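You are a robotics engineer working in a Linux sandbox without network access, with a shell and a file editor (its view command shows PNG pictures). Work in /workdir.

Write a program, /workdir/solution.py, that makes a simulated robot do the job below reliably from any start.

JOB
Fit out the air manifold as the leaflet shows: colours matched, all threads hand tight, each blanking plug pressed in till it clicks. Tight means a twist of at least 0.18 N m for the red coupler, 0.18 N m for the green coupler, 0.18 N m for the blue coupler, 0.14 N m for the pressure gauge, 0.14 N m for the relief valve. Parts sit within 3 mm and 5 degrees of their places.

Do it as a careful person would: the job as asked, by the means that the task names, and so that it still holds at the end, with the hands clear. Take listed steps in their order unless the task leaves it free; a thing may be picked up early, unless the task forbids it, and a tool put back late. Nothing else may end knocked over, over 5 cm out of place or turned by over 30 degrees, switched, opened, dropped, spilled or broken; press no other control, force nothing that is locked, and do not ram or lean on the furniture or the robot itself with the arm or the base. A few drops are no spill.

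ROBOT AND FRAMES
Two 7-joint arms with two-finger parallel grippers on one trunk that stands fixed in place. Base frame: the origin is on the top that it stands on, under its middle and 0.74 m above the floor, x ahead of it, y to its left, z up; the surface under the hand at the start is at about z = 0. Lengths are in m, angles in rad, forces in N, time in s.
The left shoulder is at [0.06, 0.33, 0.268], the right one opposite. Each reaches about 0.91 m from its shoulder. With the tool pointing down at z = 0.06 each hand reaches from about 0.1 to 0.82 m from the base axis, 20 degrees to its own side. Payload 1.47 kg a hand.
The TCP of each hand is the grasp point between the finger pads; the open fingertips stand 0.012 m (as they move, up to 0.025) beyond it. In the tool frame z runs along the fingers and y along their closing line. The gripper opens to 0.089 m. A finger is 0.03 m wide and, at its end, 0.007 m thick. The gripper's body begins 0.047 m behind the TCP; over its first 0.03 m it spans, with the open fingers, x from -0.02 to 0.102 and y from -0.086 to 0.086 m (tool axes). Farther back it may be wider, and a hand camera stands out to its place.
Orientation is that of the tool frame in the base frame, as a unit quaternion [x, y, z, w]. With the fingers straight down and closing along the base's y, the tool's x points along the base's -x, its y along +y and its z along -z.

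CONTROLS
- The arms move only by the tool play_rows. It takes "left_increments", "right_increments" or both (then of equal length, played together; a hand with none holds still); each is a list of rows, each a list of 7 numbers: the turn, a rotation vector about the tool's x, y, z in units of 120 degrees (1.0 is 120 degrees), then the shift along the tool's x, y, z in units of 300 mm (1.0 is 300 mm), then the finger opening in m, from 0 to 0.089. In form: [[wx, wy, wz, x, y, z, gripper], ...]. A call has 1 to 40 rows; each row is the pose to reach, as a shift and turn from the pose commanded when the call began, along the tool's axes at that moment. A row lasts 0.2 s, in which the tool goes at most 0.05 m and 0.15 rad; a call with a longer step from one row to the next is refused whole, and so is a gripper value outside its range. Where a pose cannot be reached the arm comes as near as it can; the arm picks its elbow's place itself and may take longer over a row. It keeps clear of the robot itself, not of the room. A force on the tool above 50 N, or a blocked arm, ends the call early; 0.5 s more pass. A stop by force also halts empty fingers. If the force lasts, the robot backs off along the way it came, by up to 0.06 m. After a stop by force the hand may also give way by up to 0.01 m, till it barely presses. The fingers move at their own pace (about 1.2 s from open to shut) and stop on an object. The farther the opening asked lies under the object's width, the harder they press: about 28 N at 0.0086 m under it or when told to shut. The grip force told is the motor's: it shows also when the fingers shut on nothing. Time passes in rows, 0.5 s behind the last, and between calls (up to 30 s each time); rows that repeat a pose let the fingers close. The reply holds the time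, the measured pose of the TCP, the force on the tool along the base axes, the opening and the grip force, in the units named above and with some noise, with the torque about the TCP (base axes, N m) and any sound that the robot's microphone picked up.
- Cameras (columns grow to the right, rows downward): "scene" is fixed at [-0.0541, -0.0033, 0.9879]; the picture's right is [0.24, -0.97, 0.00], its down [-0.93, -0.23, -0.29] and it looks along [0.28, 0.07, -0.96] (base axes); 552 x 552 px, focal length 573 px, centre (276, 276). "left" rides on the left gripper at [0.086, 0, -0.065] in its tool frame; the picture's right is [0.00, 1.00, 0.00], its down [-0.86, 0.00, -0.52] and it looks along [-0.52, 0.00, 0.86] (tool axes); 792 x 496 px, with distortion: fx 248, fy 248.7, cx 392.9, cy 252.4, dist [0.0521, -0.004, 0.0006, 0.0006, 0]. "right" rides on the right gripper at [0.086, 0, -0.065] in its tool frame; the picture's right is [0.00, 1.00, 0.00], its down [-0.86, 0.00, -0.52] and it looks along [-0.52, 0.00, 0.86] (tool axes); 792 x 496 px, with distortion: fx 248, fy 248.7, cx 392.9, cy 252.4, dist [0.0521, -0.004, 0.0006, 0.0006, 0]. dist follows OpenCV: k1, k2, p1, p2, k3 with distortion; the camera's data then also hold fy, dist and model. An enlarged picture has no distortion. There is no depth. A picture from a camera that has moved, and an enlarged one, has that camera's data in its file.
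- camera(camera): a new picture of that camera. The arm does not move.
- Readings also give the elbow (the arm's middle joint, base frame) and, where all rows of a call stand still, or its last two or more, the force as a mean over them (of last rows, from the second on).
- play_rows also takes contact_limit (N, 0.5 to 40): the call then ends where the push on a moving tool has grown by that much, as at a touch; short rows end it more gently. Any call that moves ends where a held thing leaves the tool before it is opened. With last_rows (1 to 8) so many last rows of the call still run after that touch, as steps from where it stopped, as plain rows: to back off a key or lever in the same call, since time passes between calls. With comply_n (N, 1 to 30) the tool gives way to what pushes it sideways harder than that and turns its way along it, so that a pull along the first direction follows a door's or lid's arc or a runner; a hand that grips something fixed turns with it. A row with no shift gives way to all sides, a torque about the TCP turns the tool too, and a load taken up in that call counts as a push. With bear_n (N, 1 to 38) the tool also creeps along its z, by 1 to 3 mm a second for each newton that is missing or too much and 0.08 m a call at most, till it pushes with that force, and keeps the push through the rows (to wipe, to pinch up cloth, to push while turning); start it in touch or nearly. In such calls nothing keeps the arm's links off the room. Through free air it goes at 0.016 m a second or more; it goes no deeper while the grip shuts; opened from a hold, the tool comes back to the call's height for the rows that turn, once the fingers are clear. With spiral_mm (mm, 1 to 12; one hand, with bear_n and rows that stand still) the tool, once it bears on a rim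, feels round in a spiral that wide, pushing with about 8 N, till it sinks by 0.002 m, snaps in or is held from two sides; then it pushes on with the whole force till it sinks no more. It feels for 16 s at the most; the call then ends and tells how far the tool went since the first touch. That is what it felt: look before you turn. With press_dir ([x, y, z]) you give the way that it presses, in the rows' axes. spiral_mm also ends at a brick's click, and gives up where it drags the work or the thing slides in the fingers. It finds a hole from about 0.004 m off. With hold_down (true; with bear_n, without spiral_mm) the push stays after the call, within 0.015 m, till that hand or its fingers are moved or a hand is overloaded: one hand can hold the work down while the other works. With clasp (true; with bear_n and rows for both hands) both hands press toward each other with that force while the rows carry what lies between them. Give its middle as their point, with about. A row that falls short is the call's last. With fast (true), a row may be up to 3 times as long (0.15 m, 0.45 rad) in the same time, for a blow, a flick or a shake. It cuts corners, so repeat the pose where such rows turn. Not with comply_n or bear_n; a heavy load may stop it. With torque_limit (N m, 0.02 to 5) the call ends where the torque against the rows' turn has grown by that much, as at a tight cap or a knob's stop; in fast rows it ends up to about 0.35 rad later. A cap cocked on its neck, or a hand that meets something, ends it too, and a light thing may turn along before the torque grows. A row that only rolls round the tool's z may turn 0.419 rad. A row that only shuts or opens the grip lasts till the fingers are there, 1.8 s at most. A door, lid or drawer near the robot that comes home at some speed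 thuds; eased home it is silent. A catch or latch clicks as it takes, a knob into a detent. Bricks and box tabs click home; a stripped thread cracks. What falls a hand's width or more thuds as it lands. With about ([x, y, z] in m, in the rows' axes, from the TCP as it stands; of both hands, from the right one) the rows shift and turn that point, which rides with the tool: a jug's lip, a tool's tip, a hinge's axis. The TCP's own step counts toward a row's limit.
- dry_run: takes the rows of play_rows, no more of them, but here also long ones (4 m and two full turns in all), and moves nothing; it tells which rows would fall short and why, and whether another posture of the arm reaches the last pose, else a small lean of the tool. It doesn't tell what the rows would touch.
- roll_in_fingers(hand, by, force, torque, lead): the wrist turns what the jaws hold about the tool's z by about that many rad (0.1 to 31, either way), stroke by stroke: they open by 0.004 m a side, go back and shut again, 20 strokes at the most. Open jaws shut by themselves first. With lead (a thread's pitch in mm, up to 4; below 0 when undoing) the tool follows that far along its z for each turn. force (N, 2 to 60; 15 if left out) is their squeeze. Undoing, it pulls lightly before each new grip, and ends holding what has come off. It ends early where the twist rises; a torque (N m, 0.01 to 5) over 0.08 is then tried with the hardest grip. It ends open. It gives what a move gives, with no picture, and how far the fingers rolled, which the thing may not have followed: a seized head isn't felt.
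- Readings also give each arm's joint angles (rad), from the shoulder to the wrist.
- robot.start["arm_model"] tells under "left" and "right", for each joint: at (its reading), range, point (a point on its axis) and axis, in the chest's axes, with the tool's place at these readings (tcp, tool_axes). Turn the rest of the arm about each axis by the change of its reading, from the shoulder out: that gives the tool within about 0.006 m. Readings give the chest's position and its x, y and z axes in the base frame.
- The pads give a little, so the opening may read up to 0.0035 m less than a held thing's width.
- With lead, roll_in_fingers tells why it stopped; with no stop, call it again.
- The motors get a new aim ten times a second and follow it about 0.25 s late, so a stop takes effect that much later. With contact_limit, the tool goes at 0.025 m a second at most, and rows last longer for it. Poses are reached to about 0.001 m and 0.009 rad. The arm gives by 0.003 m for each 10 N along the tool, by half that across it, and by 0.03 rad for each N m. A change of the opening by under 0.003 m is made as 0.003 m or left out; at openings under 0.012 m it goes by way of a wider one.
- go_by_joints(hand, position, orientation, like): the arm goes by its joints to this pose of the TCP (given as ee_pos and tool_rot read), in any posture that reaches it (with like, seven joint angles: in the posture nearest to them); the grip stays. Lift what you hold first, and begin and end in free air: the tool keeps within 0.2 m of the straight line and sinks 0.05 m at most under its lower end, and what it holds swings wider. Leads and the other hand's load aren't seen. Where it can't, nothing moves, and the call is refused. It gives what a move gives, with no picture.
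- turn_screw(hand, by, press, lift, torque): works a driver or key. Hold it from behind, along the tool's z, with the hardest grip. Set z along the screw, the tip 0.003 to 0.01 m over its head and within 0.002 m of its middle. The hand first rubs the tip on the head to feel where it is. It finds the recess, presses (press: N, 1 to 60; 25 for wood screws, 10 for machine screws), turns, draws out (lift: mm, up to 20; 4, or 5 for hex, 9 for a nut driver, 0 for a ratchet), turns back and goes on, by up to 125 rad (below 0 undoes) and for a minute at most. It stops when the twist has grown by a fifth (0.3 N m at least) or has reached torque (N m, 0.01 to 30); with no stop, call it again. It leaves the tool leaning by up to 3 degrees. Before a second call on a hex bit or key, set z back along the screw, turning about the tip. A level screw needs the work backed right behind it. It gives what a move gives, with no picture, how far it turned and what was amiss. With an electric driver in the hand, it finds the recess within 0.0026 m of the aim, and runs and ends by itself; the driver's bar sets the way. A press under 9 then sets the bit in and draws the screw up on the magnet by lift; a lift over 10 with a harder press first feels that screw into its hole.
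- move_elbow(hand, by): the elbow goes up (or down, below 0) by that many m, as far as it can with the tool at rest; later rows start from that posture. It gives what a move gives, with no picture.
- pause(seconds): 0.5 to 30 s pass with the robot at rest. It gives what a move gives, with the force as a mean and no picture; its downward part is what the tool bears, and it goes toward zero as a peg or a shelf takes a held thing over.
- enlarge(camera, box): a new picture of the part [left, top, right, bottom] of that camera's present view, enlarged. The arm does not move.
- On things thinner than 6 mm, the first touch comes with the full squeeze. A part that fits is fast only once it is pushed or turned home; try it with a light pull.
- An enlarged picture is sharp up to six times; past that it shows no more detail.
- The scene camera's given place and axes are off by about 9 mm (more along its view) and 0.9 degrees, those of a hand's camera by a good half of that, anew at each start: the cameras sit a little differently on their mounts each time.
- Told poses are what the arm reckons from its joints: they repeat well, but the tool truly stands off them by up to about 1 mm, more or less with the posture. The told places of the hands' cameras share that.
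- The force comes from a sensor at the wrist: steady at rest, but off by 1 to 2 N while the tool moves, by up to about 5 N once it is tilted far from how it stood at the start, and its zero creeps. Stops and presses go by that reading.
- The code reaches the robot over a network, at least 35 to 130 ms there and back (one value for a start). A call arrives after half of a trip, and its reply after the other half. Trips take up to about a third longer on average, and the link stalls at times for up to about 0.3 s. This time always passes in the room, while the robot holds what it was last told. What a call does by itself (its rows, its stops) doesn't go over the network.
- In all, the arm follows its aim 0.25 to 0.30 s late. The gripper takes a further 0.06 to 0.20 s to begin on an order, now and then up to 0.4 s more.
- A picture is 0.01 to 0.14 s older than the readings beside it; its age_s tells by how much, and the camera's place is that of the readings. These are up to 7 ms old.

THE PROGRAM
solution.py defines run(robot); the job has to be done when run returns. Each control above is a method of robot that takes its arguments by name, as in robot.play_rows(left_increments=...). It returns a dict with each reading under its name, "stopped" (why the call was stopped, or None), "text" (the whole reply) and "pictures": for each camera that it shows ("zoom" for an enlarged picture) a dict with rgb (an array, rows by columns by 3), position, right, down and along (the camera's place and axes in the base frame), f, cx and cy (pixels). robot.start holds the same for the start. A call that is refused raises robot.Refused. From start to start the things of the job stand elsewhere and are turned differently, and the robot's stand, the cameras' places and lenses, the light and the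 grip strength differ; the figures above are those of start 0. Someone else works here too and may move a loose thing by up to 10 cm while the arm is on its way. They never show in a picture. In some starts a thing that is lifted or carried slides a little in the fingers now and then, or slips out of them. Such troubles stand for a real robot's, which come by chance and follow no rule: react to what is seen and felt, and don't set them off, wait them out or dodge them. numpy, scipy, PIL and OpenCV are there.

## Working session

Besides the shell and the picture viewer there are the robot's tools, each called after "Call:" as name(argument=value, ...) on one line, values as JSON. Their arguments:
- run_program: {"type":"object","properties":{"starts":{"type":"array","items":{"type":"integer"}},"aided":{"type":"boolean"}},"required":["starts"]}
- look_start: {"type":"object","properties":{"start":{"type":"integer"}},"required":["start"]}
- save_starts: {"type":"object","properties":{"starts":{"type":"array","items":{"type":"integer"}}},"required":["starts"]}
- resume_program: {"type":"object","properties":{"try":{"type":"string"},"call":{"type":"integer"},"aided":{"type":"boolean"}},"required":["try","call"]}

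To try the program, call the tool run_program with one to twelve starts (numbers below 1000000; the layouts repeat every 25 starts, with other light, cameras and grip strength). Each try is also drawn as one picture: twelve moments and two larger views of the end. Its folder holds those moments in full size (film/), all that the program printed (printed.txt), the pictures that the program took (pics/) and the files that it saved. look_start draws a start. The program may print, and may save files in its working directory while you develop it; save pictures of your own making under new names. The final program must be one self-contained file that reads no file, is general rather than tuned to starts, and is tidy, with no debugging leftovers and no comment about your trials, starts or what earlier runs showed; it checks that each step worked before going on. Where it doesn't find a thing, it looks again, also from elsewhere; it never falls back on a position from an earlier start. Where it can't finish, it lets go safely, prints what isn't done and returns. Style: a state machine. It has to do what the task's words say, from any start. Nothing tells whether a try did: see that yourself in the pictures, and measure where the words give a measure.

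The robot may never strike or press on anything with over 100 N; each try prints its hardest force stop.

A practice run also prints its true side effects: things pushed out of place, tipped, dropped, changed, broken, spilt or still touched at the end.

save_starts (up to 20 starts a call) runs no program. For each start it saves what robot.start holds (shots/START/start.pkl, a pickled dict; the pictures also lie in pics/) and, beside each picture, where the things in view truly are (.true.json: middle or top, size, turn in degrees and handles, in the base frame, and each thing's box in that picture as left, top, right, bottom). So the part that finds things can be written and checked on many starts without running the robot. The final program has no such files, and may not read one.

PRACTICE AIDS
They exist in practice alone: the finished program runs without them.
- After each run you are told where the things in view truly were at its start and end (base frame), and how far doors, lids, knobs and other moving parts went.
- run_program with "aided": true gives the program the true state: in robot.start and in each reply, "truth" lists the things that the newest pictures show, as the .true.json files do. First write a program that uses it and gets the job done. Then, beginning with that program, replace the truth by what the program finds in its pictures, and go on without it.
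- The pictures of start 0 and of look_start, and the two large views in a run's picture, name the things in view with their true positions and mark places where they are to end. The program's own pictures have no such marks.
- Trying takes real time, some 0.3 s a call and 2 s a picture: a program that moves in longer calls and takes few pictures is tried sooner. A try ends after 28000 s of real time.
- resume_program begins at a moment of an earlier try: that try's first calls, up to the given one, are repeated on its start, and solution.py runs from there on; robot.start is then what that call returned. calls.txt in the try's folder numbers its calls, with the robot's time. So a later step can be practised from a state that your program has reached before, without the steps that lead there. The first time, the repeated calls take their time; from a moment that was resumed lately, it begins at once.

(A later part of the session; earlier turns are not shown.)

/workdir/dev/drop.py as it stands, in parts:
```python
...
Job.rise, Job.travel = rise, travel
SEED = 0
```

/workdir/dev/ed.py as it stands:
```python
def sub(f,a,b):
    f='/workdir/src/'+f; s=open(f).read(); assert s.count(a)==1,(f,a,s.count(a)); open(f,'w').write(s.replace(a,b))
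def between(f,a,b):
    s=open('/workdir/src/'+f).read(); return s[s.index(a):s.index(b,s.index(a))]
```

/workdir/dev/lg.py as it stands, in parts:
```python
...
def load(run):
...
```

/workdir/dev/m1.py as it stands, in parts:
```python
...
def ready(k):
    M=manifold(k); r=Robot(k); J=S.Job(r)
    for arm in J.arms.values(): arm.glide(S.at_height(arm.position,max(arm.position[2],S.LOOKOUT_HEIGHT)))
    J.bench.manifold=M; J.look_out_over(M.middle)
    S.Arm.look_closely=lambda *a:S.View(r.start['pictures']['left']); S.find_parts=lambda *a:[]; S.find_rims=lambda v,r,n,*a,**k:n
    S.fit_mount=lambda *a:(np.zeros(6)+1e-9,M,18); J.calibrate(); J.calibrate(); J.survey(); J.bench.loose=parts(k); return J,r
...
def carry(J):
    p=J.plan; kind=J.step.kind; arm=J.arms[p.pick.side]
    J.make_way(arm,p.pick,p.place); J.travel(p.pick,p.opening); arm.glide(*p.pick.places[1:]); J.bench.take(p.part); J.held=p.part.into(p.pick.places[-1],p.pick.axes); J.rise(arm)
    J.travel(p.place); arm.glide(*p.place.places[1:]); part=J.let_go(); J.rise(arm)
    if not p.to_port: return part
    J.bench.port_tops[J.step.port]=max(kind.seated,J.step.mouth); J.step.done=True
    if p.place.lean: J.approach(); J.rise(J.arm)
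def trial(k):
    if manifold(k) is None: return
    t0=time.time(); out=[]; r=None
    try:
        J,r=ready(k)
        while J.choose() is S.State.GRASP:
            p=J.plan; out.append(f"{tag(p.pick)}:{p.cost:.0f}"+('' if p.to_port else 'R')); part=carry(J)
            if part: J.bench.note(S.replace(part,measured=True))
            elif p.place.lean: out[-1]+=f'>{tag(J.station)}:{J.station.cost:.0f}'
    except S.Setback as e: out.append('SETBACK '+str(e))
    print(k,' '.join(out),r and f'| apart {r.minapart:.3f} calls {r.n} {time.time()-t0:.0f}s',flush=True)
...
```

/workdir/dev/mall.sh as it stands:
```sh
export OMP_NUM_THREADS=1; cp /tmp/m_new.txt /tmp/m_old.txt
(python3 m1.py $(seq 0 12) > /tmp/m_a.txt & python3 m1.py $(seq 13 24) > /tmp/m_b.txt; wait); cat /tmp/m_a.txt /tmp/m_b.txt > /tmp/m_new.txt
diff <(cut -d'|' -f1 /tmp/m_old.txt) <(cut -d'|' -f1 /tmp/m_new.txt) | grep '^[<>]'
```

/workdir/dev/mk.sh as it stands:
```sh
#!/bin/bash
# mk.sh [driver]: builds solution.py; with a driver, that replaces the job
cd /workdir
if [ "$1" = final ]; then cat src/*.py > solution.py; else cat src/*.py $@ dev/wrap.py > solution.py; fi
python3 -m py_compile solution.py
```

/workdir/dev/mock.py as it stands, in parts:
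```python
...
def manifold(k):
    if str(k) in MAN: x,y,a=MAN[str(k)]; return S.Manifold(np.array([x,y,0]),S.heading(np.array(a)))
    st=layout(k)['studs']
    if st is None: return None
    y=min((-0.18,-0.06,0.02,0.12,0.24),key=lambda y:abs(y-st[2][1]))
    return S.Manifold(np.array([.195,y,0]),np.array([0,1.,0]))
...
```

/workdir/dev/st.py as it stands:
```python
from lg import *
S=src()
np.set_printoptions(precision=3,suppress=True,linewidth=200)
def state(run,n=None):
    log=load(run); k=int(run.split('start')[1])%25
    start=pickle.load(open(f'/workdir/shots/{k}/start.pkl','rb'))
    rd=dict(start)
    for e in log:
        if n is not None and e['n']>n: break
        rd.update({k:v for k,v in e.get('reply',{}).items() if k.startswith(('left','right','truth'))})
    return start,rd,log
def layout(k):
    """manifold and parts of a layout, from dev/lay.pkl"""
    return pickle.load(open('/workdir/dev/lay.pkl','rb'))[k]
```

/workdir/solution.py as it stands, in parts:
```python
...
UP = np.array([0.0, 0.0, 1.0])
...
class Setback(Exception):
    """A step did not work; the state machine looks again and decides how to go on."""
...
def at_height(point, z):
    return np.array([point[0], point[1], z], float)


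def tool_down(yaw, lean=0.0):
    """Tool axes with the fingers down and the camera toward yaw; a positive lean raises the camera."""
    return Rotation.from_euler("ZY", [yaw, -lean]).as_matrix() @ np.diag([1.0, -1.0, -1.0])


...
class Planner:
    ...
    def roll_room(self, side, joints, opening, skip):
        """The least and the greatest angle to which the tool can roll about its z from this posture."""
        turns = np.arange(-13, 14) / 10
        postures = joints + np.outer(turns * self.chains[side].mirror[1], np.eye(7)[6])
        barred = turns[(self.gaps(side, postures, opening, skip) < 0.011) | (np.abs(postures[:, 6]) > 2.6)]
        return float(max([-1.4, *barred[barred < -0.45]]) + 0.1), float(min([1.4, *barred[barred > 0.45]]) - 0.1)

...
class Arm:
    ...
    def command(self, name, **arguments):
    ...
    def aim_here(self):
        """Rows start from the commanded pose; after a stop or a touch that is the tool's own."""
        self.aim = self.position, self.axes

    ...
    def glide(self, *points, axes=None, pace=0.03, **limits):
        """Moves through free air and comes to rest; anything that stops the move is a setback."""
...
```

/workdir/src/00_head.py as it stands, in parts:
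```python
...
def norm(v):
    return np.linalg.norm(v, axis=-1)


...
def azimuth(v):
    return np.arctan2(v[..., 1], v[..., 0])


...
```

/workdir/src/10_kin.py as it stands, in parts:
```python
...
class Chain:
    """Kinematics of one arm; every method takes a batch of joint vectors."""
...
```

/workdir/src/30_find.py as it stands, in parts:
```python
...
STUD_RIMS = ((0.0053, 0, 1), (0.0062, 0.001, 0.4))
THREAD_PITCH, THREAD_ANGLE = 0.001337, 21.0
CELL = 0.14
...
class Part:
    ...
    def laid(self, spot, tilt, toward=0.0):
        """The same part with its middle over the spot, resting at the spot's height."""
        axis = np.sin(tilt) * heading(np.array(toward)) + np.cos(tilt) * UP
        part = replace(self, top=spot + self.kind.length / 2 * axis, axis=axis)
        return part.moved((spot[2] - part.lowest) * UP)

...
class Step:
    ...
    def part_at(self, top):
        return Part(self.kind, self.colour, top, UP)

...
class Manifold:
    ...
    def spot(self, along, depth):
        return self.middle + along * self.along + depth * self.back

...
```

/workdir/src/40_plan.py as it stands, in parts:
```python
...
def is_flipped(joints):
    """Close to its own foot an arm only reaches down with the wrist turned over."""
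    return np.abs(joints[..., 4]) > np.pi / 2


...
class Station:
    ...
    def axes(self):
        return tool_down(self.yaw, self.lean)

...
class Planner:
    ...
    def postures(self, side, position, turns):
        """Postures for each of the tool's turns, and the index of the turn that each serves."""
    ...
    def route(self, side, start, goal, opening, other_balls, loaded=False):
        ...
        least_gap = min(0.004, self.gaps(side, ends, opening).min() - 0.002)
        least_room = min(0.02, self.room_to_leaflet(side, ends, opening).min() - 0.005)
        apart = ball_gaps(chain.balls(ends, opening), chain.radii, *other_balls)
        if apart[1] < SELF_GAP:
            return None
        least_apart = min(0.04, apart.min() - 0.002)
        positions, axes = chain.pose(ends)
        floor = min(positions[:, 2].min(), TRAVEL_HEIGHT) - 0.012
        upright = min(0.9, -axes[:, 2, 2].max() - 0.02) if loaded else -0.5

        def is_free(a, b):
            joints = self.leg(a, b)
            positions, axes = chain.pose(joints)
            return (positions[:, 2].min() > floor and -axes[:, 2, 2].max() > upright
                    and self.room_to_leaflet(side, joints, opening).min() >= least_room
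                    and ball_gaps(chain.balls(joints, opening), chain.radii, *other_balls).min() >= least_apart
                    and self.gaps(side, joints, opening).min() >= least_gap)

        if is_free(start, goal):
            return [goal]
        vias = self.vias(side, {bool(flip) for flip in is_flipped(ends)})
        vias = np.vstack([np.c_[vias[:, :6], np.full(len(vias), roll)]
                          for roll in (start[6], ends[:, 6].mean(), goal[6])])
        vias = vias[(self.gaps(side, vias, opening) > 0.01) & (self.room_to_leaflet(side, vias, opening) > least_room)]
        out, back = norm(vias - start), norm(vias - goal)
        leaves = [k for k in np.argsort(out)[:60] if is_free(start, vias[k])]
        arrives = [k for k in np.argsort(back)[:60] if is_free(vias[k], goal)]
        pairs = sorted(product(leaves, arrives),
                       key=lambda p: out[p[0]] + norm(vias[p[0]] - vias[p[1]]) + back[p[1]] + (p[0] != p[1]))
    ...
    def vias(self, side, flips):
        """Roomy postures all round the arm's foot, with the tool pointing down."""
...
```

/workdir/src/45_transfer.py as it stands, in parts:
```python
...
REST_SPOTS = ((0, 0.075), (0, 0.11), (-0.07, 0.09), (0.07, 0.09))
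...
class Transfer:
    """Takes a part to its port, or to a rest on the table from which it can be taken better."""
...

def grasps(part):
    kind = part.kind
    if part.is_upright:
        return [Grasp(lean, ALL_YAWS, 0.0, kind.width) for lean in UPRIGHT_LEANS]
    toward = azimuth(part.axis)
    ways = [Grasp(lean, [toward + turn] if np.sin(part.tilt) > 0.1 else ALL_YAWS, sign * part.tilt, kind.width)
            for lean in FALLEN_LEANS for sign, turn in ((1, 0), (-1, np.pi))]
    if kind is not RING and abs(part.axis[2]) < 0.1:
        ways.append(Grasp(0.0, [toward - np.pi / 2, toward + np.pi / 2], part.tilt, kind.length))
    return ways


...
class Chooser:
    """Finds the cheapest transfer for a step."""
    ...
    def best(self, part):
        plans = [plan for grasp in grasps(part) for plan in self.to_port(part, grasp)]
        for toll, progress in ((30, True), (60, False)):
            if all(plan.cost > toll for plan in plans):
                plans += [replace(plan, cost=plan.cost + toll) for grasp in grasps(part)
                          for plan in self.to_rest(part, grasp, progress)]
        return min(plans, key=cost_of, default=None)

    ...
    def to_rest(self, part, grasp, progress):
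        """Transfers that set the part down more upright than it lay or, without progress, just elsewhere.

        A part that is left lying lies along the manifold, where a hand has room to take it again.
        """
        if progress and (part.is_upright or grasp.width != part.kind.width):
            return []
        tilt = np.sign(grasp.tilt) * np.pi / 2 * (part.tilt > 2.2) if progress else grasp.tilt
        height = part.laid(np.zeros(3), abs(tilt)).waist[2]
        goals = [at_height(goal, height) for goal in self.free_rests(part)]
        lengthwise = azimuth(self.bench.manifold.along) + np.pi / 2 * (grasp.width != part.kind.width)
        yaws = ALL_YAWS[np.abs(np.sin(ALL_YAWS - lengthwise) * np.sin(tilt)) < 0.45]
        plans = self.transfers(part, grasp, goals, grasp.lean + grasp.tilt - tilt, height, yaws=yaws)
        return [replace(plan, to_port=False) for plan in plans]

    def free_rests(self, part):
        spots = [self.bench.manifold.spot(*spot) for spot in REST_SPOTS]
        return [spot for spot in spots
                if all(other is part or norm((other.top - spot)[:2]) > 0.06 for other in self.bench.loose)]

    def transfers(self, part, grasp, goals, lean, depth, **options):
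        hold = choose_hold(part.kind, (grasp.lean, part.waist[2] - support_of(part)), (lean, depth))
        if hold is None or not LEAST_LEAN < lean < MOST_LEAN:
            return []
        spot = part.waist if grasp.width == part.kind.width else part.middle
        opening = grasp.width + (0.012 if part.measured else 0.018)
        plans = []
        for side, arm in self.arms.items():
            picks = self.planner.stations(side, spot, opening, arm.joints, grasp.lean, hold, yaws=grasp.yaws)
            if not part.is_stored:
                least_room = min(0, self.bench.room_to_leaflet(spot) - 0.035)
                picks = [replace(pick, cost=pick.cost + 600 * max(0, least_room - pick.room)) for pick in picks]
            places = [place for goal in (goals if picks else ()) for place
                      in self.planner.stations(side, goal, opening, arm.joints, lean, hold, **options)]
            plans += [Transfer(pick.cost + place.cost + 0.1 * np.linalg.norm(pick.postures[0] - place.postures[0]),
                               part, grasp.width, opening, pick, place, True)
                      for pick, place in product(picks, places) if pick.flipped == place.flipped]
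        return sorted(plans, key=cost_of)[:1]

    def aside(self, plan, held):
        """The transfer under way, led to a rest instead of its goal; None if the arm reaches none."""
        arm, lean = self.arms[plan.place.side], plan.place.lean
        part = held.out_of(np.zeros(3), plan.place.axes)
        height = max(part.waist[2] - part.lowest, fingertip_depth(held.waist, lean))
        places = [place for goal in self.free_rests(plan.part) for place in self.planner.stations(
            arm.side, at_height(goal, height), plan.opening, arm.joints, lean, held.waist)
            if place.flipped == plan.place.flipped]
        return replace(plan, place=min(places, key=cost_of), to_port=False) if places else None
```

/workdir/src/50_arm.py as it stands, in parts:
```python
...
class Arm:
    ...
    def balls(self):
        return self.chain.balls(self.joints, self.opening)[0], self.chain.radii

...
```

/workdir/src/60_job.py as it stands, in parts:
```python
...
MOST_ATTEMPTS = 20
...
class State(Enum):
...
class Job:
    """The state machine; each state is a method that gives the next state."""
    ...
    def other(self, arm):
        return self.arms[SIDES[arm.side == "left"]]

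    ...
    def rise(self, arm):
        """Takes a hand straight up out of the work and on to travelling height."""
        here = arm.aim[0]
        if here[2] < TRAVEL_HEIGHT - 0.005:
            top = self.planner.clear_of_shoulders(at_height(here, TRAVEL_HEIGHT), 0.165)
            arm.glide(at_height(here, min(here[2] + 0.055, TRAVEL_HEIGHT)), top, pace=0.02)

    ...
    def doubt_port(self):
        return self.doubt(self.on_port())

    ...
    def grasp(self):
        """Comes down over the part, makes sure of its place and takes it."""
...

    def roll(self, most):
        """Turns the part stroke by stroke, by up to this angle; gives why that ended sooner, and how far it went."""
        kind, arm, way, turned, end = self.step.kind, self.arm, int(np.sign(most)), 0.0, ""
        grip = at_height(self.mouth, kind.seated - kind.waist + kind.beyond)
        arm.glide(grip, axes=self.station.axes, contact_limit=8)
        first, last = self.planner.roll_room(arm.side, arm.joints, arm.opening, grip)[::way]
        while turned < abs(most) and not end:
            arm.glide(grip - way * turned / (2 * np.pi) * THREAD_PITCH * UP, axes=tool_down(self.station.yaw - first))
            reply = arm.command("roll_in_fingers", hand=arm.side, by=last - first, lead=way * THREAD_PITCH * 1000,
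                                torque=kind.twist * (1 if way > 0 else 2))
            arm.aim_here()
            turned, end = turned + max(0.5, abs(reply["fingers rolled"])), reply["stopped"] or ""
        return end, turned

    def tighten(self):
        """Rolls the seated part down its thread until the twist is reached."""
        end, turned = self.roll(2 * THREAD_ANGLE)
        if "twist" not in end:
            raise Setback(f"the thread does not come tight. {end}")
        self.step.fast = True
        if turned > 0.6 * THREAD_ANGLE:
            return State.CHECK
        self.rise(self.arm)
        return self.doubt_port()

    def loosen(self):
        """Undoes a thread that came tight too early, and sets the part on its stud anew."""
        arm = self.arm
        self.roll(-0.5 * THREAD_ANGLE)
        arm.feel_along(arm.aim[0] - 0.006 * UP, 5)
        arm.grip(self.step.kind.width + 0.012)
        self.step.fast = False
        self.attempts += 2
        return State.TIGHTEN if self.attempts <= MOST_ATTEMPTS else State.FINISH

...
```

```bash
cd /workdir/dev; export OMP_NUM_THREADS=1; python3 calls.py 032_start24 457-464 | cut -c1-330; echo; python3 calls.py 032_start20 316-340 | cut -c1-230; python3 - <<'E'
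from st import *
start,rd,log=state('032_start20',326)
ch={s:S.Chain(start,s) for s in S.SIDES}; B={s:ch[s].balls(np.array(rd[s+'_joint angles']),rd[s+'_grip_width'])[0] for s in S.SIDES}
d=S.norm(B['left'][:,None]-B['right'][None])-ch['left'].radii[:,None]-ch['right'].radii[None]; i,j=np.unravel_index(d.argmin(),d.shape)
print('apart',d.min(),i,ch['left'].links[i],j,ch['right'].links[j],rd['right_ee_pos'],rd['right_joint angles'])
E
```

```text
457 loosen gauge l roll_i {'by': -2.5999999999999996, 'lead': -1.3370000000000002, 'torque': 0.46}  -> [194.6 -45.6  90.9] F [ 0.5 -0.3  0.5] w 73.3 t 1210.4 fingers rolled: -2.601 | strokes: 2
458 loosen gauge l play_r  22r [0.1 0.3 0.3] -> [194.6 -45.7  90.1] F [0.4 0.2 0.2] w 64.2 t 1215.4 
459 loosen gauge l roll_i {'by': -2.5999999999999996, 'lead': -1.3370000000000002, 'torque': 0.46}  -> [193.4 -46.4  90.4] F [0.8 0.  0.4] w 73.3 t 1229.6 fingers rolled: -0.122 | strokes: 2 | stopped: the twist at the wrist rose to the torque asked for
460 loosen gauge l play_r {'contact_limit': 5} 6r [0. 0. 6.] -> [193.8 -46.2  84.4] F [ 0.7 -0.2  0.3] w 63.8 t 1231.4 
461 loosen gauge l play_r  1r [0 0 0] -> [193.8 -46.2  84.4] F [ 0.7 -0.3  0.6] w 61.2 t 1232.8 
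462 tighten gaug l play_r {'contact_limit': 8} 11r [-1.3 -0.3 -5.1] -> [195.5 -45.4  89.2] F [ 0.6 -0.1  0.2] w 61.2 t 1235.5 
463 tighten gaug l play_r  13r [0. 0. 0.] -> [195.4 -45.5  89.7] F [ 0.7 -0.3  0. ] w 61.2 t 1238.8 
464 tighten gaug l roll_i {'by': 2.5999999999999996, 'lead': 1.3370000000000002, 'torque': 0.23}  -> [193.8 -45.8  89.4] F [ 0.5 -0.2  0.1] w 73.3 t 1247.1 fingers rolled: 2.601 | strokes: 2

316 grasp green  l play_r  1r [0 0 0] -> [195.8 182.5 195.3] F [ 0.5 -0.2  0.4] w 45.2 t 646.3 
317 grasp green  l go_by_   -> [195.9  37.4 238.2] F [0.6 0.  0.5] w 45.2 t 648.5 
318 grasp green  l go_by_   -> [ 141.7 -131.3  194.5] F [ 0.6 -0.1  0.5] w 45.2 t 649.9 
320 grasp green  l play_r  6r [ -0.8   0.5 100. ] -> [ 142.1 -132.8   95. ] F [ 0.5 -0.1  0.5] w 45.2 t 652.6 
322 grasp green  l play_r  3r [-0.5 -0.3  4. ] -> [ 141.  -132.3   91.4] F [ 0.6 -0.2  0.4] w 45.2 t 653.8 
323 grasp green  l play_r {'contact_limit': 5} 19r [ 0.  0. 48.] -> [ 140.9 -133.    43.2] F [0.8 0.  0.6] w 45.2 t 658.2 
324 grasp green  l play_r  1r [0 0 0] -> [ 140.9 -133.1   43.3] F [ 0.7 -0.2  0.7] w 26.9 t 659.6 
325 grasp green  l play_r {'contact_limit': 25} 6r [ -0.  -0. -20.] -> [ 140.9 -132.5   63.6] F [ 0.4 -0.1 -0.5] w 26.9 t 661.4 
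326 grasp green  l play_r  9r [  -0.   -0. -132.] -> [ 141.  -132.5  190.3] F [ 0.6  0.  -0.8] w 26.9 t 663.4 
327 grasp green  l play_r  3r [ 0.3 -0.  -4.7] -> [ 140.9 -132.6  190. ] F [ 0.6  0.  -0.6] w 26.9 t 664.2 
328 recover gree r pause {'seconds': 2}  -> [ 168.  -545.2  339.6] F [ 0.   0.1 -0.1] w 88.9 t 666.7 
329 recover gree l play_r  1r [0 0 0] -> [ 140.9 -132.6  190. ] F [ 0.6  0.  -0.8] w 26.9 t 667.5 
330 carry green  l go_by_   -> [195.1 122.1 195.1] F [ 0.6 -0.2 -0.6] w 26.9 t 669.2 
331 carry green  l play_r  5r [ 0.   0.  71.7] -> [195.  121.1 123.5] F [ 0.6 -0.1 -0.4] w 26.9 t 670.8 
334 seat green c l play_r {'contact_limit': 8} 5r [-0.5  0.7 20. ] -> [194.9 120.8 103.2] F [ 0.5 -0.1 -0.6] w 26.9 t 673.2 
335 seat green c l play_r {'contact_limit': 7} 9r [ 0.   0.  13.5] -> [194.7 120.   92.7] F [ 0.4 -0.5  0.8] w 26.9 t 675.3 stopped in row 8 (left hand): CONTACT
336 seat green c l play_r  1r [0 0 0] -> [194.7 120.   92.6] F [ 0.4 -0.1  0.4] w 38.6 t 676.5 
337 tighten gree l play_r {'contact_limit': 8} 3r [ 0.1 -0.5  0.2] -> [194.5 120.9  92.7] F [ 0.5 -0.1  0.3] w 38.6 t 677.7 
338 tighten gree l play_r  12r [0. 0. 0.] -> [194.4 120.7  92.4] F [0.5 0.  0.4] w 38.6 t 680.6 
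339 tighten gree l roll_i {'by': 2.5, 'lead': 1.3370000000000002, 'torque': 0.28}  -> [195.4 119.3  92. ] F [ 0.4 -0.1  0.2] w 41.0 t 689.2 fingers rolled: 2.496 | strokes: 2
340 tighten gree l play_r  22r [-1.4 -0.2  0. ] -> [195.5 120.1  92. ] F [ 0.5 -0.2  0.2] w 41.0 t 694.2 
apart 0.03732475679760275 39 7 13 2 [0.168, -0.5452, 0.3396] [-1.084, -0.817, -0.016, 2.381, -0.009, 1.576, -0.677]
```

```bash
cd /workdir/dev; export OMP_NUM_THREADS=1; cat > tw.py <<'E'
"""total turn of each thread, and the true height afterwards"""
from st import *
import collections
rows=[]
for d in sorted(glob.glob('/workdir/runs/0*')):
    run=os.path.basename(d)
    if not os.path.exists(d+'/log.pkl') or run<sys.argv[1]: continue
    log=pickle.load(open(d+'/log.pkl','rb')); T=collections.defaultdict(list)
    for e in log:
        if e['name']=='roll_in_fingers' and e.get('reply'): T[e['tag'].split(' ',1)[1]].append((e['reply']['fingers rolled'],e['reply']['stopped'],e['kw']['by'],e['reply']['text']))
    for k,l in T.items():
        if any(x[2]<0 for x in l) or sum(bool(x[1]) for x in l)>1: print('irregular',run,k,[(round(x[0],1),bool(x[1])) for x in l if x[1]],round(sum(x[0] for x in l),1)); continue
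        rows.append((k.split()[-1],sum(x[0] for x in l),l[-1][0],run,k,l[-1][1],l[-1][3]))
for kind in ('coupler','gauge','valve'):
    r=sorted(x for x in rows if x[0]==kind); print(kind,len(r),np.percentile([x[1] for x in r],[0,5,25,50,75,95,100]).round(1),[(round(x[1],1),x[3],x[4][:5]) for x in r[:2]+r[-2:]])
print(collections.Counter(x[5] for x in rows)); print([l for l in rows[-1][6].split('\n') if not l.startswith(('chest','left_j','right_j','left_e','right_e'))])
E
python3 tw.py 028 | cut -c1-700
```

```text
irregular 028_start14 valve relief valve [(0.1, True), (1.1, True)] 18.2
irregular 028_start7 valve relief valve [(0.2, True), (1.1, True)] 18.3
irregular 032_start0 gauge pressure gauge [(-1.9, True), (1.1, True)] 16.3
irregular 032_start19 blue coupler [(-2.3, True), (0.3, True)] 16.5
irregular 032_start20 red coupler [(-2.6, True), (0.5, True)] 15.1
irregular 032_start22 valve relief valve [(0.2, True)] 12.0
irregular 032_start24 gauge pressure gauge [(-0.1, True), (0.3, True)] 18.4
irregular 032_start37 red coupler [(0.5, True)] 10.9
coupler 69 [18.2 18.3 18.6 18.7 18.8 19.3 22.1] [(18.2, '029_start5', 'blue '), (18.2, '032_start19', 'green'), (21.8, '031_start17', 'blue '), (22.1, '032_start24', 'blue ')]
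gauge 22 [18.2 18.2 18.2 18.5 18.5 18.6 18.7] [(18.2, '031_start15', 'gauge'), (18.2, '031_start4', 'gauge'), (18.6, '032_start19', 'gauge'), (18.7, '029_start2', 'gauge')]
valve 20 [18.2 18.5 18.6 18.6 18.6 18.7 18.8] [(18.2, '029_start1', 'valve'), (18.6, '028_start13', 'valve'), (18.7, '032_start37', 'valve'), (18.8, '032_start24', 'valve')]
Counter({'the twist at the wrist rose to the torque asked for': 111})
['clock: 1375.5', 'left_tool_rot: [0.991, -0.131, -0.001, 0.0]', 'left_force: [0.1, 0.1, 0.2]', 'left_mean force: [0.07, 0.15, 0.23]', 'left_ft_torque: [-0.01, 0.04, 0.0]', 'left_grip_width: 0.0348', 'left_grip_force: 0.1', 'right_tool_rot: [-0.004, 1.0, -0.001, 0.0]', 'right_force: [-0.2, 0.0, 0.6]', 'right_mean force: [-0.21, 0.0, 0.47]', 'right_ft_torque: [0.0, -0.01, 0.0]', 'right_grip_width: 0.036', 'right_grip_force: 0.0', 'fingers rolled: 0.541', 'strokes: 2', 'stopped: the twist at the wrist rose to the torque asked for']
```

```bash
cd /workdir/dev; export OMP_NUM_THREADS=1; python3 - <<'E'
from ed import *
sub('30_find.py','THREAD_PITCH, THREAD_ANGLE = 0.001337, 21.0','THREAD_PITCH, THREAD_ANGLE = 0.001337, 18.2')
sub('60_job.py',between('60_job.py','    def roll(self, most):','    def loosen(self):'),'''    def roll(self, most):
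        """Turns the part stroke by stroke, by about this angle; gives why that ended sooner, and how far it went."""
        kind, arm, way, turned = self.step.kind, self.arm, int(np.sign(most)), 0.0
        grip = at_height(self.mouth, kind.seated - kind.waist + kind.beyond)
        arm.glide(grip, axes=self.station.axes, contact_limit=8)
        first, last = self.planner.roll_room(arm.side, arm.joints, arm.opening, grip)[::way]
        for _ in range(int(most / (last - first)) + 1):
            sunk = np.clip(way * turned / (2 * np.pi) * THREAD_PITCH, 0, kind.seated - kind.fitted)
            arm.glide(grip - sunk * UP, axes=tool_down(self.station.yaw - first))
            reply = arm.command("roll_in_fingers", hand=arm.side, by=last - first, lead=way * THREAD_PITCH * 1000,
                                torque=kind.twist * (1 if way > 0 else 2))
            arm.aim_here()
            turned += abs(reply["fingers rolled"])
            if reply["stopped"]:
                break
        return reply["stopped"] or "", turned

    def tighten(self):
        """Rolls the seated part down its thread until the twist is reached; an early stop is tried again."""
        end, turned = self.roll(2.3 * THREAD_ANGLE)
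        if "twist" not in end:
            raise Setback(f"the thread does not come tight. {end}")
        if turned > THREAD_ANGLE - 0.4:
            self.step.fast = True
            return State.CHECK
        if turned > 0.5:
            self.attempts += 1
            return State.TIGHTEN if self.attempts <= MOST_ATTEMPTS else State.FINISH
        self.step.fast = True
        self.rise(self.arm)
        return self.doubt_port()

''')
E
cat > fake2.py <<'E'

# ---- practice only: twist stops that seem to come early
_roll = Job.roll
FAKED = set()
def roll(self, most):
    k = self.steps.index(self.step)
    if k in (3, 6) and k not in FAKED:
        FAKED.add(k); return 'twist', _roll(self, 13)[1]
    r = _roll(self, most); print('roll', k, round(r[1], 2), end='; ')
    return r
Job.roll = roll
E
cd ..; dev/mk.sh dev/trace.py dev/fake2.py dev/drop.py; sed -i 's/^SEED = 0/SEED = 1/' solution.py; grep -c '' solution.py
```

```text
1939
```

Call:
run_program(starts=[10,23,21,7], aided=true)

```text
start 10: the program ran to its end; ended at 1435 s after 569 calls; force stops 0; side effects: none; picture: runs/033_start10/film.png
truly, at the start (base frame, m): sealing ring middle [0.29, 0.342, 0.015], turned -106.0 degrees; sealing ring middle [0.268, 0.265, 0.015], turned -106.0 degrees; sealing ring middle [0.222, -0.218, 0.015], turned -93.0 degrees; red coupler middle [0.331, 0.246, 0.028], turned -106.0 degrees; red blanking plug middle [0.395, 0.228, 0.027], turned -106.0 degrees; green coupler middle [0.288, -0.222, 0.028], turned -93.0 degrees; green blanking plug middle [0.354, -0.225, 0.027], turned -93.0 degrees; blue coupler middle [0.284, -0.302, 0.028], turned -93.0 degrees; blue blanking plug middle [0.35, -0.305, 0.027], turned -93.0 degrees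; pressure gauge middle [0.397, 0.312, 0.024], turned -106.0 degrees; relief valve middle [0.218, -0.298, 0.029], turned -93.0 degrees; leaflet middle [0.58, 0.019, 0.133], turned -90.0 degrees; parts board middle [0.286, -0.262, 0.011], turned -93.0 degrees; parts board middle [0.342, 0.285, 0.011], turned -106.0 degrees
truly, at the end (base frame, m): sealing ring middle [0.195, 0.082, 0.048], turned -154.0 degrees; sealing ring middle [0.195, 0.02, 0.048], turned -84.0 degrees; sealing ring middle [0.195, -0.042, 0.048], turned -120.0 degrees; red coupler middle [0.195, 0.082, 0.073], turned -103.0 degrees; red blanking plug middle [0.195, 0.082, 0.101], turned -142.0 degrees; green coupler middle [0.195, 0.02, 0.073], turned -36.0 degrees; green blanking plug middle [0.195, 0.02, 0.101], turned -67.0 degrees; blue coupler middle [0.195, -0.042, 0.073], turned -64.0 degrees; blue blanking plug middle [0.195, -0.042, 0.101], turned -173.0 degrees; pressure gauge middle [0.195, 0.155, 0.065], turned -115.0 degrees; relief valve middle [0.195, -0.105, 0.07], turned -30.0 degrees; parts board middle [0.286, -0.261, 0.011], turned -92.0 degrees; leaflet middle [0.58, 0.019, 0.133], turned -90.0 degrees; parts board middle [0.342, 0.285, 0.011], turned -106.0 degrees
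[137] DROP low sealing ring at [ 0.23 -0.22  0.08]
sealing ring on the blue port: dropped
[141] ex>CHOO [ 224 -218   15] 0
[148] seali l 0.00>0.00 port c6 w0.024
roll 3 4.29; roll 3 0.02; [212] ex>CHOO
roll 4 18.75; [271] DROP top coupler at [ 0.29 -0.3   0.2 ] [0.286, -0.301, 0.028] 0
coupler on the blue port: dropped
[274] ex>CHOO [ 287 -300   28] 0
[281] coupl r 0.00>0.00 port c1 w0.027
roll 5 18.7; roll 6 2.97; roll 6 0.02; [362] ex>CHOO
[383] DROP top relief valve at [ 0.22 -0.3   0.2 ] [0.218, -0.3, 0.029] 0
relief valve on the valve port: dropped
[386] ex>CHOO [ 219 -299   28] 0
[393] relie r -0.24>-0.24 port c7 w0.024
roll 7 18.56; [461] ex>CHOO
[512] DROP top blanking plug at [ 0.35 -0.3   0.2 ] [0.344, -0.395, 0.009] 90
blanking plug on the blue port: dropped
[515] ex>SEAR
[531] se>EXAM
[531] ex>CHOO [ 346 -394   10] 90
[537] blank r -0.40>1.17 port c21 w0.018
calls 569 clock 1435.1

start 23: the program ran to its end; ended at 1478 s after 591 calls; force stops 0; side effects: none; picture: runs/033_start23/film.png
truly, at the start (base frame, m): sealing ring middle [0.271, 0.377, 0.015], turned -121.0 degrees; sealing ring middle [0.23, 0.308, 0.015], turned -121.0 degrees; sealing ring middle [0.256, -0.211, 0.015], turned -122.0 degrees; red coupler middle [0.286, 0.274, 0.028], turned -121.0 degrees; red blanking plug middle [0.343, 0.24, 0.027], turned -121.0 degrees; green coupler middle [0.312, -0.247, 0.028], turned -122.0 degrees; green blanking plug middle [0.368, -0.282, 0.027], turned -122.0 degrees; blue coupler middle [0.269, -0.314, 0.028], turned -122.0 degrees; blue blanking plug middle [0.325, -0.35, 0.027], turned -122.0 degrees; pressure gauge middle [0.367, 0.321, 0.024], turned -121.0 degrees; relief valve middle [0.214, -0.279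, 0.029], turned -122.0 degrees; leaflet middle [0.566, 0.041, 0.133], turned -89.0 degrees; parts board middle [0.307, 0.308, 0.011], turned -121.0 degrees; parts board middle [0.291, -0.281, 0.011], turned -122.0 degrees
truly, at the end (base frame, m): sealing ring middle [0.195, 0.082, 0.048], turned 148.0 degrees; sealing ring middle [0.195, 0.021, 0.048], turned 168.0 degrees; sealing ring middle [0.195, -0.042, 0.048], turned -123.0 degrees; red coupler middle [0.195, 0.082, 0.073], turned -140.0 degrees; red blanking plug middle [0.195, 0.082, 0.101], turned 178.0 degrees; green coupler middle [0.195, 0.02, 0.073], turned -99.0 degrees; green blanking plug middle [0.195, 0.02, 0.101], turned -87.0 degrees; blue coupler middle [0.195, -0.042, 0.073], turned -99.0 degrees; blue blanking plug middle [0.195, -0.042, 0.101], turned -47.0 degrees; pressure gauge middle [0.195, 0.155, 0.065], turned -177.0 degrees; relief valve middle [0.195, -0.105, 0.07], turned -83.0 degrees; parts board middle [0.291, -0.28, 0.011], turned -122.0 degrees; parts board middle [0.307, 0.308, 0.011], turned -121.0 degrees; leaflet middle [0.566, 0.041, 0.133], turned -89.0 degrees; can of leak finder middle [0.605, 0.52, 0.103], turned -90.0 degrees
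[92] DROP mid sealing ring at [0.29 0.23 0.2 ] [0.286, 0.23, 0.007] 0
sealing ring on the red port: dropped
[95] ex>CHOO [286 231   7] 0
[102] seali l 0.00>0.00 port c0 w0.024
roll 3 3.12; roll 3 0.02; [204] ex>CHOO
roll 4 20.94; [274] DROP low coupler at [ 0.27 -0.31  0.09] [0.27, -0.315, 0.028] 0
coupler on the blue port: dropped
[278] ex>CHOO [ 270 -315   28] 0
[287] coupl l 0.00>0.00 port c2 w0.027
coupler on the blue port: the left hand was stopped: stopped in row 9 (left hand): the held thing left the tool; the commanded pose is now the measured one
[298] ex>SEAR
[315] se>EXAM
[315] ex>CHOO [ 310 -294   20] 90
[321] coupl r -0.40>1.17 port c47 w0.027
roll 5 18.73; roll 6 4.15; roll 6 0.02; [409] ex>CHOO
[430] DROP low relief valve at [ 0.22 -0.28  0.09] [0.214, -0.279, 0.029] 0
relief valve on the valve port: dropped
[434] ex>CHOO [ 214 -279   29] 0
[441] relie r -0.24>-0.24 port c7 w0.024
roll 7 18.57; [555] DROP mid blanking plug at [ 0.31 -0.18  0.2 ] [0.312, -0.181, 0.02] 0
blanking plug on the blue port: dropped
[558] ex>CHOO [ 312 -181   20] 0
[565] blank r 0.00>0.00 port c0 w0.018
calls 591 clock 1478.0

start 21: the program ran to its end; ended at 1578 s after 624 calls; force stops 0; side effects: none; picture: runs/033_start21/film.png
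truly, at the start (base frame, m): sealing ring middle [0.278, 0.602, 0.015], turned -123.0 degrees; sealing ring middle [0.235, 0.535, 0.015], turned -123.0 degrees; sealing ring middle [0.144, -0.003, 0.015], turned -115.0 degrees; red coupler middle [0.29, 0.499, 0.028], turned -123.0 degrees; red blanking plug middle [0.346, 0.463, 0.027], turned -123.0 degrees; green coupler middle [0.205, -0.03, 0.028], turned -115.0 degrees; green blanking plug middle [0.265, -0.058, 0.027], turned -115.0 degrees; blue coupler middle [0.171, -0.103, 0.028], turned -115.0 degrees; blue blanking plug middle [0.231, -0.131, 0.027], turned -115.0 degrees; pressure gauge middle [0.372, 0.544, 0.024], turned -123.0 degrees; relief valve middle [0.111, -0.076, 0.029], turned -115.0 degrees; leaflet middle [0.564, 0.107, 0.133], turned -96.0 degrees; parts board middle [0.188, -0.067, 0.011], turned -115.0 degrees; parts board middle [0.312, 0.533, 0.011], turned -123.0 degrees; can of leak finder middle [0.605, 0.72, 0.103], turned -90.0 degrees
truly, at the end (base frame, m): sealing ring middle [0.195, 0.158, 0.048], turned -41.0 degrees; red blanking plug middle [0.195, 0.282, 0.101], turned -15.0 degrees; green coupler middle [0.195, 0.22, 0.073], turned -132.0 degrees; green blanking plug middle [0.195, 0.22, 0.101], turned -113.0 degrees; blue coupler middle [0.195, 0.158, 0.073], turned -97.0 degrees; blue blanking plug middle [0.195, 0.158, 0.101], turned -114.0 degrees; pressure gauge middle [0.195, 0.355, 0.065], turned 72.0 degrees; relief valve middle [0.195, 0.095, 0.07], turned -62.0 degrees; parts board middle [0.188, -0.066, 0.011], turned -115.0 degrees; leaflet middle [0.564, 0.107, 0.133], turned -96.0 degrees; bottle of descaler middle [0.585, -0.55, 0.1], turned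 -90.0 degrees; parts board middle [0.312, 0.533, 0.011], turned -123.0 degrees
[149] DROP mid sealing ring at [0.18 0.08 0.21] [0.175, -0.013, 0.007] 0
sealing ring on the blue port: dropped
[152] ex>SEAR
[169] se>CHOO
[175] ex>CHOO [175 -11   7] 0
[182] seali r 0.00>0.00 port c0 w0.024
roll 3 5.1; roll 3 0.02; [250] ex>CHOO
[276] DROP low coupler at [ 0.2  -0.03  0.09] [0.205, -0.03, 0.028] 0
coupler on the green port: dropped
[280] ex>CHOO [205 -30  28] 0
[287] coupl l -0.13>-0.13 port c4 w0.027
roll 4 19.23; roll 5 18.78; roll 6 4.55; roll 6 0.02; [434] ex>CHOO
[456] DROP mid relief valve at [ 0.16 -0.    0.22] [0.165, -0.001, 0.029] 0
relief valve on the valve port: dropped
[459] ex>CHOO [166   0  29] 0
[466] relie r 0.00>0.00 port c0 w0.024
roll 7 18.57; [565] ex>CHOO [ 232 -130   27] 0
[573] blank l 0.00>0.00 port c1 w0.018
[586] DROP top blanking plug at [ 0.23 -0.13  0.2 ] [0.231, -0.13, 0.027] 0
blanking plug on the blue port: dropped
[589] ex>CHOO [ 233 -129   27] 0
[596] blank l 0.00>0.00 port c1 w0.018
calls 624 clock 1578.1

start 7: the program ran to its end; ended at 1397 s after 530 calls; force stops 0; side effects: none; picture: runs/033_start7/film.png
truly, at the start (base frame, m): sealing ring middle [0.148, 0.221, 0.015], turned -115.0 degrees; sealing ring middle [0.115, 0.148, 0.015], turned -115.0 degrees; sealing ring middle [0.286, -0.418, 0.015], turned -87.0 degrees; red coupler middle [0.175, 0.121, 0.028], turned -115.0 degrees; red blanking plug middle [0.235, 0.093, 0.027], turned -115.0 degrees; green coupler middle [0.352, -0.415, 0.028], turned -87.0 degrees; green blanking plug middle [0.418, -0.411, 0.027], turned -87.0 degrees; blue coupler middle [0.356, -0.495, 0.028], turned -87.0 degrees; blue blanking plug middle [0.422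, -0.491, 0.027], turned -87.0 degrees; pressure gauge middle [0.25, 0.176, 0.024], turned -115.0 degrees; relief valve middle [0.29, -0.498, 0.029], turned -87.0 degrees; leaflet middle [0.562, -0.103, 0.133], turned -97.0 degrees; parts board middle [0.354, -0.455, 0.011], turned -87.0 degrees; parts board middle [0.191, 0.157, 0.011], turned -115.0 degrees
truly, at the end (base frame, m): sealing ring middle [0.285, -0.109, 0.002], turned 171.0 degrees; sealing ring middle [0.195, -0.118, 0.048], turned -126.0 degrees; sealing ring middle [0.195, -0.18, 0.048], turned -21.0 degrees; red coupler middle [0.175, 0.121, 0.028], turned -115.0 degrees; red blanking plug middle [0.235, 0.093, 0.027], turned -115.0 degrees; green coupler middle [0.352, -0.415, 0.028], turned -87.0 degrees; green blanking plug middle [0.418, -0.411, 0.027], turned -87.0 degrees; blue coupler middle [0.356, -0.495, 0.028], turned -87.0 degrees; blue blanking plug middle [0.422, -0.491, 0.027], turned -87.0 degrees; pressure gauge middle [0.25, 0.176, 0.024], turned -115.0 degrees; relief valve middle [0.29, -0.498, 0.029], turned -87.0 degrees; leaflet middle [0.562, -0.103, 0.133], turned -97.0 degrees; parts board middle [0.191, 0.157, 0.011], turned -115.0 degrees; parts board middle [0.354, -0.455, 0.011], turned -87.0 degrees; can of leak finder middle [0.605, 0.32, 0.103], turned -90.0 degrees
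[101] DROP mid sealing ring at [0.19 0.04 0.2 ] [0.046, 0.109, 0.002] 180
sealing ring on the red port: dropped
[104] ex>SEAR
[111] se>CHOO
[178] se>CHOO
[184] ex>CHOO [ 46 108   3] 0
[193] seali l 0.00>0.00 rest c62 w0.024
[204] set_down>EXAM
[208] ex>CHOO [ 284 -107    2] 0
[216] seali r 0.00>0.00 rest c60 w0.024
[225] set_down>EXAM
[229] ex>CHOO [ 284 -108    3] 0
[236] seali r 0.00>0.00 rest c60 w0.024
[244] set_down>EXAM
[248] ex>CHOO [ 284 -109    2] 0
[255] seali r 0.00>0.00 rest c60 w0.024
[264] set_down>EXAM
[268] ex>CHOO [ 284 -108    2] 0
[275] seali r 0.00>0.00 rest c60 w0.024
sealing ring on the blue port: the right hand was stopped: stopped in row 6 (right hand): the held thing left the tool; the commanded pose is now the measured one
[289] ex>CHOO [ 279 -118    1] 0
[296] seali r 0.00>0.00 rest c60 w0.024
[305] set_down>EXAM
[309] ex>CHOO [ 285 -109    2] 0
[316] seali r 0.00>0.00 rest c60 w0.024
[325] set_down>EXAM
[329] ex>CHOO [ 284 -108    2] 0
[336] seali r 0.00>0.00 rest c60 w0.024
[345] set_down>EXAM
[349] ex>CHOO [ 285 -108    2] 0
[356] seali r 0.00>0.00 rest c60 w0.024
[365] set_down>EXAM
[369] ex>CHOO [ 284 -108    2] 0
[376] seali r 0.00>0.00 rest c60 w0.024
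[384] set_down>EXAM
[388] ex>CHOO [ 285 -108    2] 0
[395] seali r 0.00>0.00 rest c60 w0.024
[403] set_down>EXAM
[407] ex>CHOO [ 284 -109    2] 0
[414] seali r 0.00>0.00 rest c60 w0.024
[423] set_down>EXAM
[427] ex>CHOO [ 285 -108    2] 0
[434] seali r 0.00>0.00 rest c60 w0.024
[442] set_down>EXAM
[446] ex>CHOO [ 284 -108    2] 0
[453] seali r 0.00>0.00 rest c60 w0.024
[461] set_down>EXAM
[465] ex>CHOO [ 285 -108    2] 0
[472] seali r 0.00>0.00 rest c60 w0.024
[480] set_down>EXAM
[484] ex>CHOO [ 285 -108    2] 0
[491] seali r 0.00>0.00 rest c60 w0.024
[499] set_down>EXAM
[503] ex>CHOO [ 284 -108    1] 0
[510] seali r 0.00>0.00 rest c60 w0.024
[519] set_down>EXAM
[523] ex>CHOO [ 284 -108    2] 0
not done: sealing ring on the blue port
not done: coupler on the red port
not done: coupler on the green port
not done: coupler on the blue port
not done: pressure gauge on the gauge port
not done: relief valve on the valve port
not done: blanking plug on the red port
not done: blanking plug on the green port
not done: blanking plug on the blue port
calls 530 clock 1396.6
```

```bash
cd /workdir/dev; export OMP_NUM_THREADS=1; cat > m5.py <<'E'
"""parts left on the table: is there a way to the port, and a route for it?"""
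from m1 import *
for k in map(int,sys.argv[1:]):
  J,r=ready(k); M=J.bench.manifold; out=[]
  for idx in range(11):
    step=J.steps[idx]; J.step=step; J.bench.port_tops=dict(S.STUD_TOPS); J.planner.spurned=[]
    for s in J.steps[:idx]: J.bench.port_tops[s.port]=max(s.kind.seated,s.mouth)
    row=[]
    for tilt in (0,np.pi/2)[:1+(step.kind not in (S.RING,S.GAUGE))]:
        part=S.replace(step.part_at(np.zeros(3)).laid(M.spot(.07,.09),tilt,S.azimuth(M.along)),measured=True); J.bench.loose=[part]; J.bench.pegs=[]
        p=J.plan=S.Chooser(J.planner,J.arms,step).best(part)
        if p is None: row.append('NONE'); continue
        t=f"{p.cost:.0f}"+'R'*(not p.to_port)+'X'*(p.pick.flipped!=p.place.flipped)
        if p.pick.flipped!=p.place.flipped:
            try: carry(J)
            except S.Setback as e: t+='!'+str(e); J.held=None
            step.done=False
        row.append(t)
    out.append('/'.join(row))
  print(k,*out,flush=True)
E
python3 m5.py 7 6 10 > /tmp/a.txt & python3 m5.py 19 5 1 > /tmp/b.txt; wait; echo before; cat /tmp/a.txt /tmp/b.txt
python3 - <<'E'
from ed import *
sub('45_transfer.py','''            plans += [Transfer(pick.cost + place.cost + 0.1 * np.linalg.norm(pick.postures[0] - place.postures[0]),
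                               part, grasp.width, opening, pick, place, True)
                      for pick, place in product(picks, places) if pick.flipped == place.flipped]
''','''            plans += [Transfer(cost_of_both(pick, place), part, grasp.width, opening, pick, place, True)
                      for pick, place in product(picks, places)]
''')
sub('45_transfer.py','''def grasps(part):''','''def cost_of_both(pick, place):
    """Turning the wrist over on the way tips the part about, so that is a last resort."""
    swing = np.linalg.norm(pick.postures[0] - place.postures[0])
    return pick.cost + place.cost + 0.1 * swing + 28 * (pick.flipped != place.flipped)


def grasps(part):''')
sub('45_transfer.py',between('45_transfer.py','    def free_rests(self, part):','    def transfers('),'''    def free_rests(self):
        spots = [self.bench.manifold.spot(*spot) for spot in REST_SPOTS]
        return [spot for spot in spots if all(norm((other.top - spot)[:2]) > 0.06 for other in self.bench.loose)]

''')
sub('45_transfer.py','self.free_rests(part)]','self.free_rests()]')
sub('45_transfer.py','self.free_rests(plan.part)','self.free_rests()')
sub('40_plan.py','''        upright = min(0.9, -axes[:, 2, 2].max() - 0.02) if loaded else -0.5
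''','''        flips = {bool(flip) for flip in is_flipped(ends)}
        upright = min(0.9 if len(flips) == 1 else 0.1, -axes[:, 2, 2].max() - 0.02) if loaded else -0.5
''')
sub('40_plan.py','vias = self.vias(side, {bool(flip) for flip in is_flipped(ends)})','vias = self.vias(side, flips)')
E
python3 m5.py 7 6 10 > /tmp/a.txt & python3 m5.py 19 5 1 > /tmp/b.txt; wait; echo after; cat /tmp/a.txt /tmp/b.txt
```

```text
before
7 0 4 60R 0/20 2/20 5/20 0 7/20 0/21 1/21 4/21
6 0 0 0 0/20 0/20 0/20 0 3/20 0/20 0/21 0/21
10 0 0 0 0/20 0/20 0/20 1 0/20 0/20 0/20 0/20
19 14 13 4 7/20 5/20 2/21 7 1/20 5/21 4/21 1/21
5 5 0 0 2/21 0/20 0/20 7 0/21 1/21 0/21 0/21
1 1 1 0 1/20 1/20 0/20 0 0/20 0/21 0/21 0/20
after
7 0 4 35X 0/20 4/22 11/22 1 11/22 1/21 4/22 10/22
6 0 0 0 0/20 0/20 0/20 0 3/20 0/20 0/21 0/21
10 0 0 0 0/20 0/20 0/20 1 0/20 0/20 0/20 0/20
19 14 13 4 7/20 5/20 2/21 7 1/20 5/21 4/21 1/21
5 5 0 0 2/21 0/20 0/20 7 0/21 1/21 0/21 0/21
1 1 1 0 1/20 1/20 0/20 0 0/20 0/21 0/21 0/20
```

```bash
cd /workdir/dev; export OMP_NUM_THREADS=1; python3 calls.py 033_start23 288-297 | cut -c1-250; bash mall.sh; echo "mock diff done"
```

```text
288 grasp blue c r go_by_   -> [ 293.1 -519.4  399.9] F [-0.3  0.2  0.6] w 88.9 t 646.0 
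289 grasp blue c l go_by_   -> [ 271.8 -139.2  351.5] F [ 0.3 -0.1  0.4] w 38.6 t 648.5 
290 grasp blue c l go_by_   -> [ 270.2 -314.4  195.5] F [ 0.2 -0.2  0. ] w 38.6 t 650.9 
291 grasp blue c l play_r {'contact_limit': 8} 6r [ -0.    0.  101.7] -> [ 271.  -314.1   93.4] F [0.2 0.  0.4] w 38.6 t 656.0 
292 grasp blue c l play_r {'contact_limit': 5} 19r [-0. -0. 50.] -> [ 270.4 -314.2   43.4] F [0.5 0.1 0.3] w 38.6 t 660.4 
293 grasp blue c l play_r  1r [0 0 0] -> [ 270.4 -314.2   43.5] F [0.2 0.2 0.7] w 26.9 t 661.8 
294 grasp blue c l play_r {'contact_limit': 25} 7r [  0.   0. -20.] -> [ 270.4 -314.2   63.4] F [ 0.4 -0.2 -0.8] w 26.9 t 663.8 
295 grasp blue c l play_r  9r [   0.     0.  -131.7] -> [ 270.4 -313.7  195.3] F [0.4 0.2 0.4] w 15.6 t 665.8 heard: thud | stopped in row 9 (left hand): the held thing left the tool
296 recover blue r pause {'seconds': 2}  -> [ 293.2 -518.6  399.8] F [-0.3  0.1  0.4] w 88.9 t 668.4 
297 recover blue l play_r  1r [0 0 0] -> [ 270.5 -313.7  195.3] F [0.3 0.2 0.3] w 15.6 t 669.2 
mock diff done
```

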